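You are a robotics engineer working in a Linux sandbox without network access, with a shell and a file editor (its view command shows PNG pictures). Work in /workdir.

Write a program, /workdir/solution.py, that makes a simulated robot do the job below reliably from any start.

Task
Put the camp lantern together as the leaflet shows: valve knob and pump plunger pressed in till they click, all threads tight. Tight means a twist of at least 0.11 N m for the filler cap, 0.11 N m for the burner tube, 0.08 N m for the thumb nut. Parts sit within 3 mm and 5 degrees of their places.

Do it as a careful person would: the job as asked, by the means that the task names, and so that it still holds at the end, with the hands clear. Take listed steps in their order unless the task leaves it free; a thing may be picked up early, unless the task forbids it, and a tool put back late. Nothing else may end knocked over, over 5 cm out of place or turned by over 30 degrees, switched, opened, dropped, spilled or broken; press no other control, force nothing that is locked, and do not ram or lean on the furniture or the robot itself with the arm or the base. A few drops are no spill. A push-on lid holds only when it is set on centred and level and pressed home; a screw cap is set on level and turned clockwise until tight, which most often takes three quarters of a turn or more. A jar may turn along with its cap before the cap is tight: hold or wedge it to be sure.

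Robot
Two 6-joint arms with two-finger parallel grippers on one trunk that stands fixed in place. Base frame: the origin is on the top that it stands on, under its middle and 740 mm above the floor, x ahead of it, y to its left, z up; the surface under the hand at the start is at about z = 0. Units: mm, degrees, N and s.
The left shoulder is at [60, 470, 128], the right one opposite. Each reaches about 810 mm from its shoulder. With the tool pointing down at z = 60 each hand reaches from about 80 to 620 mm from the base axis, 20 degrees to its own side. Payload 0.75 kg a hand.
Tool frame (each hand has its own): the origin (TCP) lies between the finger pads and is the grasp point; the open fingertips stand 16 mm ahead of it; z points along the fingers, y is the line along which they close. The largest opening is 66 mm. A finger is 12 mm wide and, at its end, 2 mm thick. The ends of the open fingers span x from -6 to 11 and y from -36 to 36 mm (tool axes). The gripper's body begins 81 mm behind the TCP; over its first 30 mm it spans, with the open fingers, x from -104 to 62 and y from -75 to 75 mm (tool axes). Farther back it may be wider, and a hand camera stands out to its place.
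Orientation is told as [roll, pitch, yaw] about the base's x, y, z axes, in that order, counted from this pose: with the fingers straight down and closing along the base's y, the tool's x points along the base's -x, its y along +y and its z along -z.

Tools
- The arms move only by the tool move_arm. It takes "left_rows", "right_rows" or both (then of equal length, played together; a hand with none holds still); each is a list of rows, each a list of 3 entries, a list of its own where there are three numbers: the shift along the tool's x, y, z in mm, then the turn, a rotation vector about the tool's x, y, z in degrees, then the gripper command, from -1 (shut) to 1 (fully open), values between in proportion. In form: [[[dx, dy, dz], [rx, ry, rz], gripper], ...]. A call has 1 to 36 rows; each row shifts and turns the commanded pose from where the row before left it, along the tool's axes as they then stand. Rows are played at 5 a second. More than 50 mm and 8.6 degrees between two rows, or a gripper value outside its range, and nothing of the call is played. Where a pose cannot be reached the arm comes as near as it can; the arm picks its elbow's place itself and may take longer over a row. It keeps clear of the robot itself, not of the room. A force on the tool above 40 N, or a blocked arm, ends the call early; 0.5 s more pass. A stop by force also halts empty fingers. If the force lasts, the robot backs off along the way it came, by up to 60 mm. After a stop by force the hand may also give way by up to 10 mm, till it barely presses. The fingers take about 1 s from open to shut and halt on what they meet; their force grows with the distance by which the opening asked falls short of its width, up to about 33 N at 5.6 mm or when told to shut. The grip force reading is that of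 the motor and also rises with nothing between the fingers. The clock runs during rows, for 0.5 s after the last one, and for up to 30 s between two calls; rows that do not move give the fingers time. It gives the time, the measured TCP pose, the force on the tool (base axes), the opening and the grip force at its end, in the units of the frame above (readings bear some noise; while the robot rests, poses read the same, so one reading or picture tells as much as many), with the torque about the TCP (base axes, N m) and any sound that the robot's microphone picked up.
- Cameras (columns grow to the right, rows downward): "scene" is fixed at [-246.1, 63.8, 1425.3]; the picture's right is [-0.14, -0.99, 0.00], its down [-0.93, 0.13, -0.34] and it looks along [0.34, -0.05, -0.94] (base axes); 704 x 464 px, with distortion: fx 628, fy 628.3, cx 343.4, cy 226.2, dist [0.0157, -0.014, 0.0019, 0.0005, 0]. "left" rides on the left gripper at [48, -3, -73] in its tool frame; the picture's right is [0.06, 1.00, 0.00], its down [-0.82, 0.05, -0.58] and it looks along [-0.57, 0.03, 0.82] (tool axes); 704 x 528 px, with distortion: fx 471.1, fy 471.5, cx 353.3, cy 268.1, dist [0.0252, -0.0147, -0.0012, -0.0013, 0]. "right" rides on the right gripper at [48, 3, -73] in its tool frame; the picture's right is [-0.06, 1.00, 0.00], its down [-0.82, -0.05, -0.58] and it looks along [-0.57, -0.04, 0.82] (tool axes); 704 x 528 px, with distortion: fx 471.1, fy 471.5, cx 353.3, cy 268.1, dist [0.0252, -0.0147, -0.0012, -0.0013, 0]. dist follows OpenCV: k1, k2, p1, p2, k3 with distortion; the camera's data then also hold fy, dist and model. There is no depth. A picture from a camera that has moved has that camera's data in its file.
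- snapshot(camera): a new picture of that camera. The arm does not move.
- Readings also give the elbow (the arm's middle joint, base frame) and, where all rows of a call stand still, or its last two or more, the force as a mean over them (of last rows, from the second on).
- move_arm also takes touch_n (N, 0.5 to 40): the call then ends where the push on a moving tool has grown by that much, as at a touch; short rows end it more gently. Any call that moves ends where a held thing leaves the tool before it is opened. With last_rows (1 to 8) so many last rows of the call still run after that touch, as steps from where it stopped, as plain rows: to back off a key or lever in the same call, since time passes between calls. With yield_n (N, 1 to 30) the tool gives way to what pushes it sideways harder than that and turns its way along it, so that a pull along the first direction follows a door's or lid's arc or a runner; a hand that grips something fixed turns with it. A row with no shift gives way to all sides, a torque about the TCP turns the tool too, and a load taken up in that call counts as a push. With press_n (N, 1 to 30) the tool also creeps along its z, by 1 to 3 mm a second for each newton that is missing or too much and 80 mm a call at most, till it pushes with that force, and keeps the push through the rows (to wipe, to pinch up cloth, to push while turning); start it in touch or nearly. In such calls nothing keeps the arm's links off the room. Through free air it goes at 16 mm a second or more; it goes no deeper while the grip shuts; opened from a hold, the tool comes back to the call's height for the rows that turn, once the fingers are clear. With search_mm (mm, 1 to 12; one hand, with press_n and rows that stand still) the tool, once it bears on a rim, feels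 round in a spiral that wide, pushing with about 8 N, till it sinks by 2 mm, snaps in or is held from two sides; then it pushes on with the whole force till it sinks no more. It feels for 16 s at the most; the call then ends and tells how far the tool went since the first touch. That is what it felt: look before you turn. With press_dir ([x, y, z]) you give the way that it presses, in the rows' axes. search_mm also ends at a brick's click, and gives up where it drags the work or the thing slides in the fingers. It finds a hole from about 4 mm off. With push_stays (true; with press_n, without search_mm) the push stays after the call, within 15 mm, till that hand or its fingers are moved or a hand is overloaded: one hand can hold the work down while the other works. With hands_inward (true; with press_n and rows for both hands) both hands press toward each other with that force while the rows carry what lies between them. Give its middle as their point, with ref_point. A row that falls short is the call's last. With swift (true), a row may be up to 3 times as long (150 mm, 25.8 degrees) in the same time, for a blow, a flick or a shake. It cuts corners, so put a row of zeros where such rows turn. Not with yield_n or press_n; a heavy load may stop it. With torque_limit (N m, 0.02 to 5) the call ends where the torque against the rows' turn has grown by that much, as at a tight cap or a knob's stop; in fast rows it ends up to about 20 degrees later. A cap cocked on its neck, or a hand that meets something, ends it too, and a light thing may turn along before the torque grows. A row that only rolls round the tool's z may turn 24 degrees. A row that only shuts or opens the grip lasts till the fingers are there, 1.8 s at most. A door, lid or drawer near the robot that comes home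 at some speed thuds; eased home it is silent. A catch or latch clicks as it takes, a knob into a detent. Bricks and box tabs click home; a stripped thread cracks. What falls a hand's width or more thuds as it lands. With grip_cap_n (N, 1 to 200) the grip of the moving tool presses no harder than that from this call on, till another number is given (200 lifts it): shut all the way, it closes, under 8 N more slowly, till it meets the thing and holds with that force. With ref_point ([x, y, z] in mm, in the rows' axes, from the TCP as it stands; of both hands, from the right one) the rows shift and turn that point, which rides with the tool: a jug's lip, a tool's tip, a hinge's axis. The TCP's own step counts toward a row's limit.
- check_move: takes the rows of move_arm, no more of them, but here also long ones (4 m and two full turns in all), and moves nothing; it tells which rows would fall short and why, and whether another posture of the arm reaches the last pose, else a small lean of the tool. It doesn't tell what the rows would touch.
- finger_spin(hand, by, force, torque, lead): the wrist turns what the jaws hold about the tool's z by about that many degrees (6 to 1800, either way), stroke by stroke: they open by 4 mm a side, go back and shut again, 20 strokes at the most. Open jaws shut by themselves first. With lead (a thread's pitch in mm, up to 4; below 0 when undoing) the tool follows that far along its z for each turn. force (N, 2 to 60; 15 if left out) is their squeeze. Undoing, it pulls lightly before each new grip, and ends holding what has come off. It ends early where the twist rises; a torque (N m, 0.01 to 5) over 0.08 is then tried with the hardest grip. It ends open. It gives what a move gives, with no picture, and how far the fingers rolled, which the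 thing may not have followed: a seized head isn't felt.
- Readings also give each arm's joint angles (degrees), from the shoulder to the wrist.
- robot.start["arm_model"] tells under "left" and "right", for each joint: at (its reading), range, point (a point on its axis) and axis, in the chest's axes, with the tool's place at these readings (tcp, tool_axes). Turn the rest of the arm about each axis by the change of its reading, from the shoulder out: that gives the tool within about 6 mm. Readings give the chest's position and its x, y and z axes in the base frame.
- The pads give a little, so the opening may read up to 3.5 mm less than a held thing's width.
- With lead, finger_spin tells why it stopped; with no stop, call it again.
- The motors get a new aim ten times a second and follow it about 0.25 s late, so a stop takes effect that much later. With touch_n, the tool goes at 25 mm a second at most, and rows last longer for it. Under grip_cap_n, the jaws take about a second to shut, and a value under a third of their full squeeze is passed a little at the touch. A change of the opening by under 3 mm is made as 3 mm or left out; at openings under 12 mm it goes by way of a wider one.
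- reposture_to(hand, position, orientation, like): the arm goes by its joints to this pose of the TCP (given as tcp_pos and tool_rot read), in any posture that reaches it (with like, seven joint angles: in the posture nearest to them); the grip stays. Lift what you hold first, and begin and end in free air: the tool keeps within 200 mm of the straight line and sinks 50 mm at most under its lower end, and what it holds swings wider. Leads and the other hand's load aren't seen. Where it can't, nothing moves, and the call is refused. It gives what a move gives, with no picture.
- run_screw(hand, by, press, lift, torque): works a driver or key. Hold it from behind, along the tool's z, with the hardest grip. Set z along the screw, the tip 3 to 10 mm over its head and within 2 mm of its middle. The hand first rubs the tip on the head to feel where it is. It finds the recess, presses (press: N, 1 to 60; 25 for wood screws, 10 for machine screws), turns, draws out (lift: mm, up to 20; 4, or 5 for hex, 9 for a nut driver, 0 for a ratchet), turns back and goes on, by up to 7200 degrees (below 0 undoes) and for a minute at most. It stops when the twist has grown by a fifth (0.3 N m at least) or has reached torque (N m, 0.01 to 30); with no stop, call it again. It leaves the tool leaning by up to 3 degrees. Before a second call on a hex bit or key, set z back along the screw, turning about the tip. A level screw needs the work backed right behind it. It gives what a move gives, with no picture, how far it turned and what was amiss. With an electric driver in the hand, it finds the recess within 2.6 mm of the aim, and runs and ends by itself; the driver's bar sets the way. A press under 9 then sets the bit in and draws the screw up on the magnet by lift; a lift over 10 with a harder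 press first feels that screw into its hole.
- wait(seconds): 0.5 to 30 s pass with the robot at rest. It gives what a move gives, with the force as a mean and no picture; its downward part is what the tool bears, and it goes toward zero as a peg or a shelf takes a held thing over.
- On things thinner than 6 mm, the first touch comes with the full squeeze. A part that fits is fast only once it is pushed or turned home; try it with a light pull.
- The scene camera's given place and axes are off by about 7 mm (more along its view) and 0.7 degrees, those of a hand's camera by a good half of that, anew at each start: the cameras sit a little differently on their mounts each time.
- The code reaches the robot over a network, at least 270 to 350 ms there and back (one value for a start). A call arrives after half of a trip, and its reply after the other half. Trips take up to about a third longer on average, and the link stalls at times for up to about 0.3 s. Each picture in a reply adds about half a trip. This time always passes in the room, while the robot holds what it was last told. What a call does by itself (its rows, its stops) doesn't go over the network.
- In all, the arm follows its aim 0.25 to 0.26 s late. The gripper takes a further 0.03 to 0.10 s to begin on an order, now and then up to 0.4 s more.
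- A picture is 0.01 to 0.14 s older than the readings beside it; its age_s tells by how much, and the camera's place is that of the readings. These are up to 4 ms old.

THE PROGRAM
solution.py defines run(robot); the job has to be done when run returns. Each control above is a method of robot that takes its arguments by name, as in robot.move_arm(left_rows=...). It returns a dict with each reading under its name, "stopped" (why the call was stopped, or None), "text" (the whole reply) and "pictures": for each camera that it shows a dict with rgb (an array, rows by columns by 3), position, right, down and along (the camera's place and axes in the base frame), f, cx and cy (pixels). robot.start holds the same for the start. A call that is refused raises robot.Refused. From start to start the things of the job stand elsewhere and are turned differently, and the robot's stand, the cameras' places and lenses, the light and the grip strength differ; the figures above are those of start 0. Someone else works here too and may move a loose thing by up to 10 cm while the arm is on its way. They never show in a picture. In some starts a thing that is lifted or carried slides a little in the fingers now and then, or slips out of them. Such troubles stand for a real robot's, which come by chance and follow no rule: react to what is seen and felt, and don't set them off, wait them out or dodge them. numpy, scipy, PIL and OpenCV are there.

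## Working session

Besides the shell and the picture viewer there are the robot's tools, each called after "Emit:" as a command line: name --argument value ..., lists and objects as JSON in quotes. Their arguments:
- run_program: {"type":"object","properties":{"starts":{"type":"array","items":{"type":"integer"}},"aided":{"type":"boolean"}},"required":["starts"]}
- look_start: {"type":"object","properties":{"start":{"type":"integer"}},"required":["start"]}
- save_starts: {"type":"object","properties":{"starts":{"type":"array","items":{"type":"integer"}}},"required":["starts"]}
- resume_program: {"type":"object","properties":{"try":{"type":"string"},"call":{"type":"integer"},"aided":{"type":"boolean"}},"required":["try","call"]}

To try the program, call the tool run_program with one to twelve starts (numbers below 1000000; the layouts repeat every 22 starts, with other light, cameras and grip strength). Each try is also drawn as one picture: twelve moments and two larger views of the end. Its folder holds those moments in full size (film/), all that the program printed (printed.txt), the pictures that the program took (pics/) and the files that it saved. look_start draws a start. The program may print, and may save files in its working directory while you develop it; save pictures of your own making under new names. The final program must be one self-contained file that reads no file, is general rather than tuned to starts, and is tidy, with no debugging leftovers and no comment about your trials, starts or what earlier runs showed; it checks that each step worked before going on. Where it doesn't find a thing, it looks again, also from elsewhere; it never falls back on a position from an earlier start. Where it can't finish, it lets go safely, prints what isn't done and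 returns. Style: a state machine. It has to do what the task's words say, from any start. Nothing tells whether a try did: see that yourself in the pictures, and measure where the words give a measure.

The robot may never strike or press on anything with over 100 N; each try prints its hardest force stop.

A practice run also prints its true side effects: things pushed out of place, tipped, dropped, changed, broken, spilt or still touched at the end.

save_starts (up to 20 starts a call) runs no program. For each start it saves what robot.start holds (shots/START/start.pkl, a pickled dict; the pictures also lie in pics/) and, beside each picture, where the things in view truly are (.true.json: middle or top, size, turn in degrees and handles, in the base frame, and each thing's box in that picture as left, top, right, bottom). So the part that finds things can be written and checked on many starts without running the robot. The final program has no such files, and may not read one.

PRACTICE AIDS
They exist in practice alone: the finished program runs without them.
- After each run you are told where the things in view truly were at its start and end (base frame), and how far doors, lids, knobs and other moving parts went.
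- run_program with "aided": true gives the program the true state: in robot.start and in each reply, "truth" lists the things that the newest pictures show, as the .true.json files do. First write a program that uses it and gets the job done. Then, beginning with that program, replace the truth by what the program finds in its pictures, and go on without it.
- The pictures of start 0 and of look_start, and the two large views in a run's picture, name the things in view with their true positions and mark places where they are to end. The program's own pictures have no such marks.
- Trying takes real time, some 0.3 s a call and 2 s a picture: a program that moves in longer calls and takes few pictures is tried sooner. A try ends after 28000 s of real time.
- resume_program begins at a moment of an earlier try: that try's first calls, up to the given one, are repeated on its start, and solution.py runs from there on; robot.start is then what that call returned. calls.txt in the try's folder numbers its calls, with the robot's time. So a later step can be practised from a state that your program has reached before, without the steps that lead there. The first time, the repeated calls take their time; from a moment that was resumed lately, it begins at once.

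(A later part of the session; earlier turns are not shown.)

View /workdir/dev/a.png

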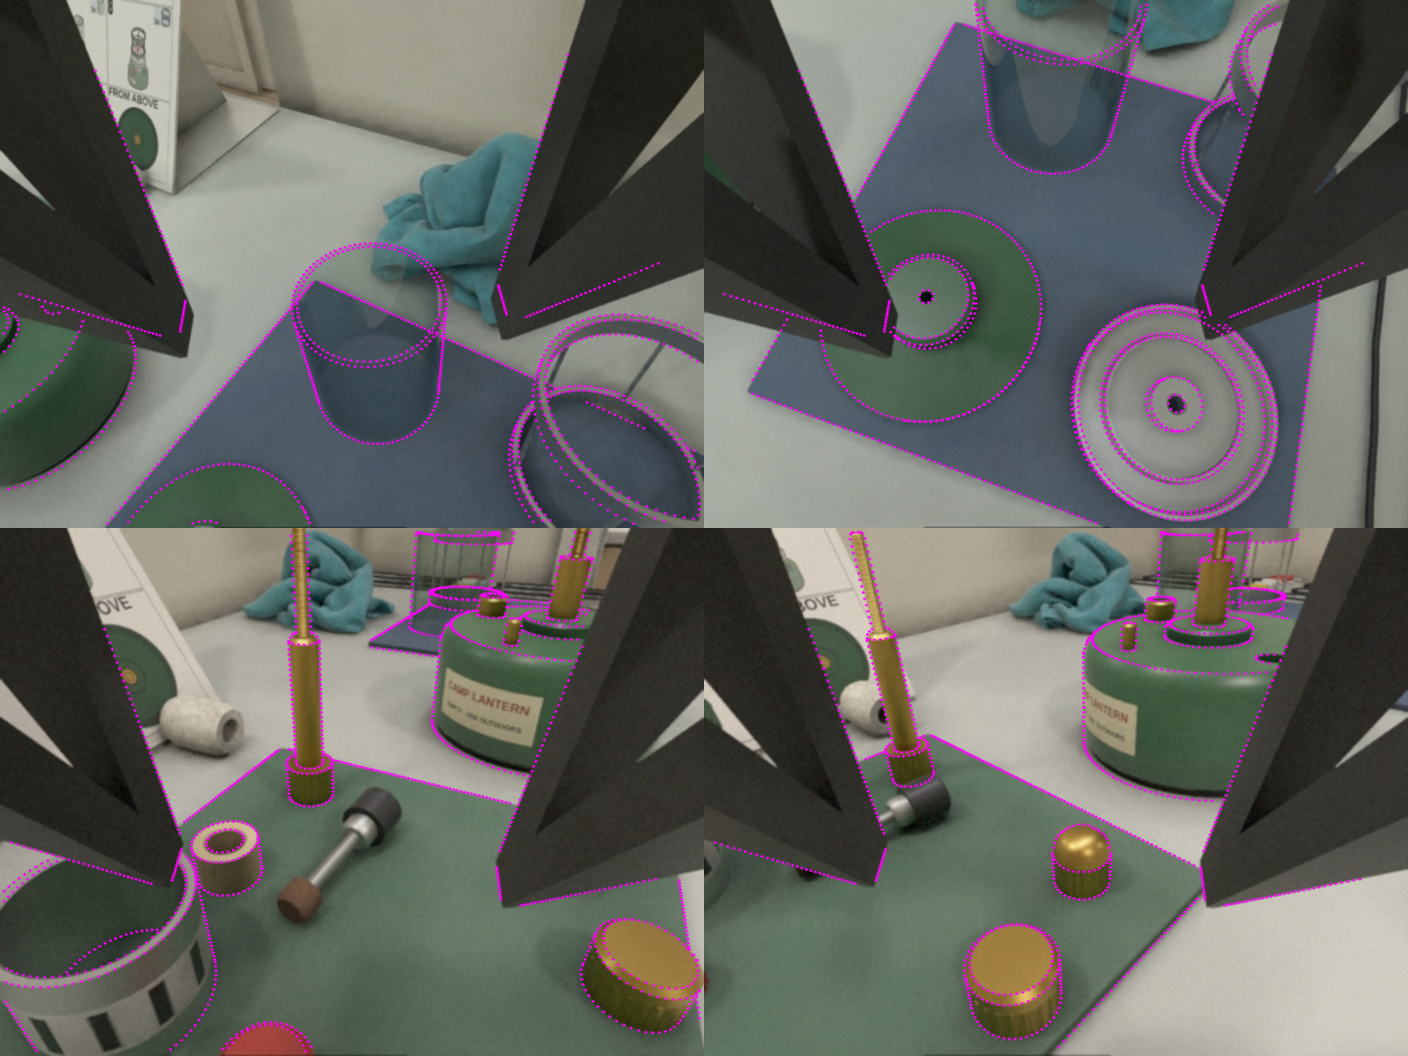

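```bash
cd /workdir; ls; ls src dev; wc -l src/*; nproc; free -g
```

```text
dev
pics
runs
shots
solution.py
src
start0
dev:
__pycache__
a.png
all.pkl
b.png
base.py
build.sh
cal1.py
cal2.py
cal3.py
cal_0_left.pkl
cal_0_right.pkl
cal_15_left.pkl
cal_15_right.pkl
cal_5_left.pkl
cal_5_right.pkl
e1.py
e2.py
e3.py
e4.py
e5.py
evid.py
evid2.py
fing.py
fing2.py
fing3.py
fric.py
geo.json
grid.py
kin.py
kin0.py
m0.png
m1.png
m2.png
m3.png
mont.py
sol.py
t1.py
tab.py
tools.py
vis0.py
vis1.py
w0.pkl
w15.pkl
w5.pkl
z.py

src:
10_head.py
20_shapes.py
30_chain.py
40_view.py
50_world.py
   85 src/10_head.py
  209 src/20_shapes.py
  107 src/30_chain.py
  189 src/40_view.py
  229 src/50_world.py
  819 total
2
               total        used        free      shared  buff/cache   available
Mem:               3           0           3           0           0           3
Swap:              0           0           0
```

```bash
cd /workdir; cat src/10_head.py src/20_shapes.py src/30_chain.py
```

```text
"""Assemble the camp lantern in the order of its leaflet.

The parts are found by fitting the outlines of their known shapes to the hand
cameras' pictures. The same fit calibrates both arms, whose readings are off by
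millimetres and degrees. The right hand builds the lantern; the left hand
passes it what lies out of its reach. Units: mm, degrees, N, s.
"""
import itertools
from dataclasses import dataclass

import cv2
import numpy as np
from scipy.spatial.transform import Rotation

RAD = np.pi / 180
X, Y, Z = np.eye(3)
norm = np.linalg.norm


# ---------------------------------------------------------------- rigid motions

def pose(pos=(0, 0, 0), rot=None):
    out = np.eye(4)
    out[:3, 3] = pos
    if rot is not None:
        out[:3, :3] = rot
    return out


def turn(vector):
    """The pose that turns by a rotation vector given in degrees."""
    return pose(rot=cv2.Rodrigues(np.asarray(vector, float) * RAD)[0])


def inverse(frame):
    return pose(-frame[:3, :3].T @ frame[:3, 3], frame[:3, :3].T)


def carry(frame, points):
    return np.asarray(points, float) @ frame[:3, :3].T + frame[:3, 3]


def motion(step):
    """The pose made of a shift and a rotation vector."""
    return pose(step[:3]) @ turn(step[3:])


def step_of(frame):
    return np.r_[frame[:3, 3], Rotation.from_matrix(frame[:3, :3]).as_rotvec(degrees=True)]


def adjoint(frame):
    """Maps a small motion told in a frame to the same motion told in its parent."""
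    rot, (x, y, z) = frame[:3, :3], frame[:3, 3]
    out = np.zeros((6, 6))
    out[:3, :3] = out[3:, 3:] = rot
    out[:3, 3:] = np.array([[0, -z, y], [z, 0, -x], [-y, x, 0]]) @ rot * RAD
    return out


def unit(vectors):
    return vectors / np.maximum(norm(vectors, axis=-1, keepdims=True), 1e-9)


def angle_between(a, b):
    return np.arccos(np.clip(unit(a) @ unit(b), -1, 1)) / RAD


def swing(a, b):
    """The least turn that takes direction a to direction b."""
    axis = np.cross(a, b)
    if norm(axis) < 1e-9:
        axis = np.cross(a, X if abs(a[0]) < 0.9 else Y)
    return turn(unit(axis) * angle_between(a, b))


def turned_about(frame, point, rotation):
    return pose(point) @ rotation @ pose(-np.asarray(point)) @ frame


def hand_pose(pos, yaw=0.0, pitch=0.0, roll=0.0):
    """A tool pose in the robot's own terms; all angles zero is straight down."""
    return pose(pos) @ turn(Z * yaw) @ turn(Y * pitch) @ turn(X * roll) @ turn(Y * 180)


# ----------------------------------------------------------------------- shapes

class Lathe:
    """A solid of revolution about z.

    The profile runs (radius, height) from the bottom outward, up and inward.
    Each stretch has a colour letter; at the corners listed as soft only the
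    outline shows, and no crease.
    """

    def __init__(self, profile, colours, soft=(), at=(0, 0)):
        self.profile = np.array(profile, float)
        self.colours, self.soft, self.at = colours, soft, np.r_[at, 0.0]
        self.sides = np.diff(self.profile, axis=0)
        self.normals = unit(np.c_[self.sides[:, 1], -self.sides[:, 0]])

    def ring(self, radius, height, angles):
        return self.at + np.c_[radius * np.cos(angles), radius * np.sin(angles),
                               height + 0 * angles]

    def facing(self, side, corner, angles, eye):
        radius, height = self.profile[corner]
        outward = eye[0] * np.cos(angles) + eye[1] * np.sin(angles) - radius
        return self.normals[side, 0] * outward + self.normals[side, 1] * (eye[2] - height) > 0

    def edges(self, eye, spacing):
        """Points and directions of the creases and outlines seen from eye."""
        eye = eye - self.at
        points, directions = [], []
        for i in range(1, len(self.sides)):
            radius, height = self.profile[i] + 0.02 * unit(self.normals[i - 1] + self.normals[i])
            angles = circle(radius, spacing)
            below, above = self.facing(i - 1, i, angles, eye), self.facing(i, i, angles, eye)
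            angles = angles[below != above if i in self.soft else below | above]
            points.append(self.ring(radius, height, angles))
            directions.append(np.c_[-np.sin(angles), np.cos(angles), 0 * angles])
        for start, side, normal in zip(self.profile, self.sides, self.normals):
            count = int(norm(side) / spacing + 0.5)
            reach = normal[0] * np.hypot(*eye[:2])
            offset = normal @ (start - [0, eye[2]])
            if count == 0 or normal[0] < 0.05 or abs(offset) >= reach:
                continue
            line = start + 0.05 * normal + (np.arange(count)[:, None] + 0.5) / count * side
            for sign in (-1, 1):
                angle = np.arctan2(eye[1], eye[0]) + sign * np.arccos(offset / reach)
                points.append(self.ring(*line.T, np.full(count, angle)))
                along = unit(np.r_[side[0] * np.cos(angle), side[0] * np.sin(angle), side[1]])
                directions.append(np.tile(along, (count, 1)))
        return np.vstack(points), np.vstack(directions)

    def faces(self, spacing):
        """Points spread over the surface, their normals and their colour letters."""
        points, normals, colours = [], [], []
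        for start, side, normal, colour in zip(self.profile, self.sides, self.normals, self.colours):
            count = max(1, round(norm(side) / spacing))
            for k in range(count):
                radius, height = start + 0.05 * normal + (k + 0.5) / count * side
                angles = circle(radius, spacing)
                points.append(self.ring(radius, height, angles))
                normals.append(self.ring(*normal, angles) - self.at)
                colours += colour * len(angles)
        return np.vstack(points), np.vstack(normals), np.array(colours)

    def hides(self, eye, points):
        """Which points have this solid between them and the eye."""
        rays = unit(eye - points)
        span = norm(eye - points, axis=1)[:, None]
        points = points - self.at
        rise = np.where(abs(self.sides[:, 1]) < 1e-3, 1e-3, self.sides[:, 1])
        slope = self.sides[:, 0] / rise
        height = points[:, 2:] - self.profile[:-1, 1]
        radius, growth = self.profile[:-1, 0] + slope * height, slope * rays[:, 2:]
        a = (rays[:, :2] ** 2).sum(1)[:, None] - growth ** 2 + 1e-12
        b = (rays[:, :2] * points[:, :2]).sum(1)[:, None] - radius * growth
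        c = (points[:, :2] ** 2).sum(1)[:, None] - radius ** 2
        square = b * b - a * c
        root = np.sqrt(np.maximum(square, 0))
        hit = np.zeros(len(points), bool)
        for far in ((-b - root) / a, (-b + root) / a):
            share = (height + far * rays[:, 2:]) / rise
            hit |= ((square > 0) & (far > 0.8) & (far < span) & (share >= 0) & (share <= 1)).any(1)
        return hit

    def distance(self, points):
        """Signed distance from the surface, below zero inside."""
        points = points - self.at
        flat = np.c_[np.hypot(points[:, 0], points[:, 1]), points[:, 2]]
        starts = self.profile
        sides = np.roll(starts, -1, 0) - starts
        rel = flat[:, None] - starts
        share = np.clip((rel * sides).sum(2) / ((sides ** 2).sum(1) + 1e-9), 0, 1)
        gap = norm(rel - share[..., None] * sides, axis=2).min(1)
        level = (rel[..., 1] < 0) != (rel[..., 1] < sides[:, 1])
        left = rel[..., 0] < sides[:, 0] * rel[..., 1] / np.where(sides[:, 1] == 0, 1, sides[:, 1])
        return np.where((level & left).sum(1) % 2, -gap, gap)


class Plate:
    """A flat board, centred on z and standing on z = 0."""

    def __init__(self, length, width, height, colour):
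        self.half, self.height, self.colour = np.array([length, width]) / 2, height, colour

    def edges(self, eye, spacing):
        points, directions = [], []
        for out in (X, Y, -X, -Y):
            along = np.cross(Z, out)
            reach, half = abs(out[:2]) @ self.half, abs(along[:2]) @ self.half
            height = 0.0 if eye @ out > reach else self.height
            steps = np.arange(4 - half, half - 4, spacing)[:, None]
            points.append(out * reach + Z * height + steps * along)
            directions.append(np.tile(along, (len(steps), 1)))
        return np.vstack(points), np.vstack(directions)

    def faces(self, spacing):
        xs, ys = (np.linspace(5 - half, half - 5, int(2 * half / spacing)) for half in self.half)
        points = np.array([(x, y, self.height) for x in xs for y in ys])
        return points, np.tile(Z, (len(points), 1)), np.full(len(points), self.colour)

    def hides(self, eye, points):
        return np.zeros(len(points), bool)

    def distance(self, points):
        out = np.c_[abs(points[:, :2]) - self.half, points[:, 2] - self.height]
        return norm(np.maximum(out, 0), axis=1) + np.minimum(out.max(1), 0)


def circle(radius, spacing):
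    return np.linspace(0, 2 * np.pi, max(8, int(2 * np.pi * radius / spacing)), endpoint=False)


class Shape:
    """The solids that make up one thing, in its own frame with the origin under its middle."""

    def __init__(self, radius, height, *solids, clear=False):
        self.radius, self.height, self.solids, self.clear = radius, height, solids, clear
        self.middle = Z * height / 2
        self.bound = np.hypot(radius, height / 2)
        faces = [solid.faces(max(4.0, radius / 7)) for solid in solids]
        self.skin, self.normals, self.colours = (np.concatenate(part) for part in zip(*faces))

    def edges(self, eye, spacing):
        found = [solid.edges(eye, spacing) for solid in self.solids]
        points, directions = (np.vstack(part) for part in zip(*found))
        seen = ~self.hides(eye, points)
        return points[seen], directions[seen]

    def hides(self, eye, points):
        return np.any([solid.hides(eye, points) for solid in self.solids], axis=0)

    def distance(self, points):
        return np.min([solid.distance(points) for solid in self.solids], axis=0)


# Colour letters: Green, bLue, Brass, Red, Steel or white, Dark, wOod, leaTher, "-" for any.
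PUMP_HOLE, FILLER_NECK, VALVE_STEM = (53, 0), (-53, 0), (0, -54)
SHAPES = {
    "tank": Shape(
        75, 140,
        Lathe([(0, 0), (75, 0), (75, 61), (73, 66.5), (69.4, 70), (25, 70), (25, 75), (22.5, 77),
               (9, 77), (9, 112), (4, 112), (4, 139), (3, 140), (0, 140)],
              "-GGGGGGGBBBBB", soft=(2, 3, 6, 10, 11, 12)),
        Lathe([(0, 70), (9.8, 70), (9.8, 81.5), (8.5, 83), (7.2, 83), (0, 83)], "-BBB-",
              soft=(2, 3), at=FILLER_NECK),
        Lathe([(0, 70), (4, 70), (4, 83), (3, 84), (0, 84)], "-BBB", soft=(2, 3), at=VALVE_STEM),
        Lathe([(8, 70.1), (7.6, 70.1), (0, 70.1)], "-D", at=PUMP_HOLE)),
    "pump plunger": Shape(
        11, 75,
        Lathe([(0, 0), (6, 0), (7.2, 1.5), (7.2, 11), (3, 11), (3, 47), (7, 47), (7, 57), (11, 57),
               (11, 73.5), (9.5, 75), (0, 75)], "TTTTSSSDDDD", soft=(1, 2, 9, 10))),
    "valve knob": Shape(
        13, 20, Lathe([(0, 0), (13, 0), (13, 18), (11, 20), (0, 20)], "RRRR")),
    "filler cap": Shape(
        15, 19, Lathe([(0, 0), (15, 0), (15, 17), (13, 19), (0, 19)], "BBBB")),
    "steel collar": Shape(
        28, 42, Lathe([(25.3, 1), (25.3, 0), (28, 0), (28, 42), (25.3, 42), (25.3, 1)], "-SSS-")),
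    "burner pan": Shape(
        56, 14,
        Lathe([(4.6, 0), (56, 0), (56, 11.5), (53.6, 11.5), (53.6, 2.5), (40, 2.5), (40, 6), (38, 6),
               (38, 2.5), (14, 2.5), (14, 14), (4.6, 14), (4.6, 1)], "SSSSSSSSSSS-", soft=(6, 8))),
    "burner tube": Shape(
        12, 130,
        Lathe([(0, 0), (12, 0), (12, 20), (7, 20), (7, 83.5), (5.3, 86), (3.2, 86), (3.2, 129),
               (2, 130), (0, 130)], "BBBBBBBBB", soft=(5, 6, 7, 8))),
    "mesh mantle": Shape(
        17, 45,
        Lathe([(7.5, 1), (7.5, 0), (14, 0), (17, 8), (17, 38), (14, 45), (7.5, 45), (7.5, 1)],
              "-SSSSS-", soft=(3, 4))),
    "lantern globe": Shape(
        44, 100, Lathe([(41, 0), (44, 0), (44, 100), (41, 100), (41, 1)], "----"), clear=True),
    "globe guard": Shape(
        51, 94,
        Lathe([(47.7, 81), (47.7, 80), (51, 80), (51, 94), (47.7, 94), (47.7, 81)], "-SSSS"),
        Lathe([(47.7, 0), (51, 0), (51, 14), (47.7, 14), (47.7, 1)], "SSSS")),
    "lantern hood": Shape(
        64, 25,
        Lathe([(3.8, 0), (64, 0), (64, 3), (26, 11), (26, 22), (23, 25), (3.8, 25), (3.8, 1)],
              "-GGGGG-", soft=(1,))),
    "thumb nut": Shape(
        12, 25,
        Lathe([(0, 0), (12, 0), (12, 15), (10.8, 20), (7.5, 23.6), (3.5, 25), (0, 25)], "BBBBBB",
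              soft=(3, 4, 5))),
    "plunger stand": Shape(
        13.5, 18, Lathe([(7.6, 0), (13.5, 0), (13.5, 18), (7.6, 18), (7.6, 1)], "OOO-")),
    "green board": Shape(156, 6, Plate(220, 220, 6, "G")),
    "blue board": Shape(209, 6, Plate(290, 300, 6, "L")),
}


# ------------------------------------------------------------------- kinematics

JOINTS = [0, 1, 3, 4, 5, 6]            # the six that move, among the seven readings
TOOL_IN_FLANGE = turn(Y * 90)[:3, :3]


class Chain:
    """One arm's links, and what has been learned about the errors of its readings."""

    # Unknowns: the camera on its mount (6), the joints' zeros (6), the foot's shift (3), sag (1).
    DOUBT = np.array([5, 5, 5, 0.6, 0.6, 0.6, 0.8, 0.8, 0.8, 2.5, 2.5, 2.5, 6, 6, 3, 0.08])
    DRIFT = np.array([0, 0, 0, 0, 0, 0, 0.003, 0.005, 0.005, 0.01, 0.01, 0.01, 0.04, 0.04, 0.04, 0])

    def __init__(self, start, side):
        model = start["arm_model"][side]
        points = np.array(model["point"])[JOINTS]
        self.side = side
        self.shoulder = points[1] + start["chest position"]
        self.upper, self.fore = norm(points[2] - points[1]), norm(points[4] - points[2])
        self.hand = norm(model["tcp"] - points[4])
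        rise = points[2] - points[1]
        self.lean = np.arctan2(rise[2], np.hypot(*rise[:2])) + model["at"][1] * RAD
        mirror = np.sign(model["axis"][0][2])
        self.signs = np.array([mirror, 1, 1, mirror, 1, mirror])
        self.low, self.high = np.array(model["range"])[JOINTS].T
        self.given_mount = inverse(read_pose(start, side)) @ camera_pose(start["pictures"][side])
        self.errors = np.r_[np.zeros(15), -0.1]

    def links(self, joints):
        """The tool's pose, and each joint's axis and a point on it."""
        a = joints * self.signs
        plane = turn(Z * a[0])[:3, :3]
        slope = self.lean - a[1] * RAD
        elbow = self.shoulder + plane @ [np.cos(slope), 0, np.sin(slope)] * self.upper
        fore = plane @ turn(Y * (a[1] + a[2] - 90))[:3, :3]
        wrist = elbow + fore[:, 0] * self.fore
        rolled = fore @ turn(X * a[3])[:3, :3]
        flange = rolled @ turn(Y * a[4])[:3, :3] @ turn(X * a[5])[:3, :3]
        axes = np.array([Z, plane[:, 1], plane[:, 1], fore[:, 0], rolled[:, 1], flange[:, 0]])
        points = np.array([self.shoulder, self.shoulder, elbow, wrist, wrist, wrist])
        tool = pose(wrist + flange[:, 0] * self.hand, flange @ TOOL_IN_FLANGE)
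        return tool, axes * self.signs[:, None], points

    def solve(self, tool):
        """The joint angles that give a tool pose, or None where it is too far."""
        wrist = tool[:3, 3] - tool[:3, 2] * self.hand - self.shoulder
        out, span = np.hypot(*wrist[:2]), norm(wrist)
        bend = (self.upper ** 2 + span ** 2 - self.fore ** 2) / (2 * self.upper * span)
        if bend > 1:
            return None
        heading = np.arctan2(wrist[1], wrist[0]) / RAD
        slope = np.arctan2(wrist[2], out) + np.arccos(bend)
        dip = np.arctan2(self.upper * np.sin(slope) - wrist[2], out - self.upper * np.cos(slope)) / RAD
        rest = (turn(Z * heading) @ turn(Y * dip))[:3, :3].T @ tool[:3, :3] @ TOOL_IN_FLANGE.T
        shoulder = (self.lean - slope) / RAD
        return self.signs * [heading, shoulder, dip - shoulder + 90,
                             np.arctan2(rest[1, 0], -rest[2, 0]) / RAD,
                             np.arccos(np.clip(rest[0, 0], -1, 1)) / RAD,
                             np.arctan2(rest[0, 1], rest[0, 2]) / RAD]

    def load(self, joints):
        """Roughly the torque of the hand's and forearm's weight that bends each joint."""
        tool, axes, points = self.links(joints)
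        arms = np.cross(tool[:3, 3] - 120 * tool[:3, 2] - points, -Z) / 1000
        return (axes * arms).sum(1) * [0, 0, 5, 9, 9, 0]

    def offsets(self, joints):
        return self.errors[6:12] + self.errors[15] * self.load(joints)

    def tool(self, joints):
        """Where the tool truly is at these readings."""
        return pose(self.errors[12:15]) @ self.links(joints + self.offsets(joints))[0]

    def tool_slopes(self, joints):
        """How the true tool moves, in the base frame, with each unknown."""
        _, axes, points = self.links(joints + self.offsets(joints))
        out = np.zeros((6, 16))
        out[:3, 6:12] = np.cross(points + self.errors[12:15], axes).T * RAD
        out[3:, 6:12] = axes.T
        out[:3, 12:15] = np.eye(3)
        out[:, 15] = out[:, 6:12] @ self.load(joints)
        return out

    def joints_for(self, tool, margin=4.0):
        """The readings at which the tool is truly at a pose, or None where it can't be."""
        true = self.solve(pose(-self.errors[12:15]) @ tool)
        if true is None:
            return None
        joints = true - self.offsets(true)
        low = np.maximum(self.low + margin, [-180, -180, 14 + margin, -120, 12, -180])
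        return joints if (joints > low).all() and (joints < self.high - margin).all() else None

    @property
    def mount(self):
        return self.given_mount @ motion(self.errors[:6])


def read_pose(reply, side):
    roll, pitch, yaw = reply[side + "_tool_rot"]
    return hand_pose(reply[side + "_tcp_pos"], yaw, pitch, roll)


def camera_pose(picture):
    u, _, vt = np.linalg.svd(np.array([picture[axis] for axis in ("right", "down", "along")]).T)
    return pose(picture["position"], u @ vt)
```

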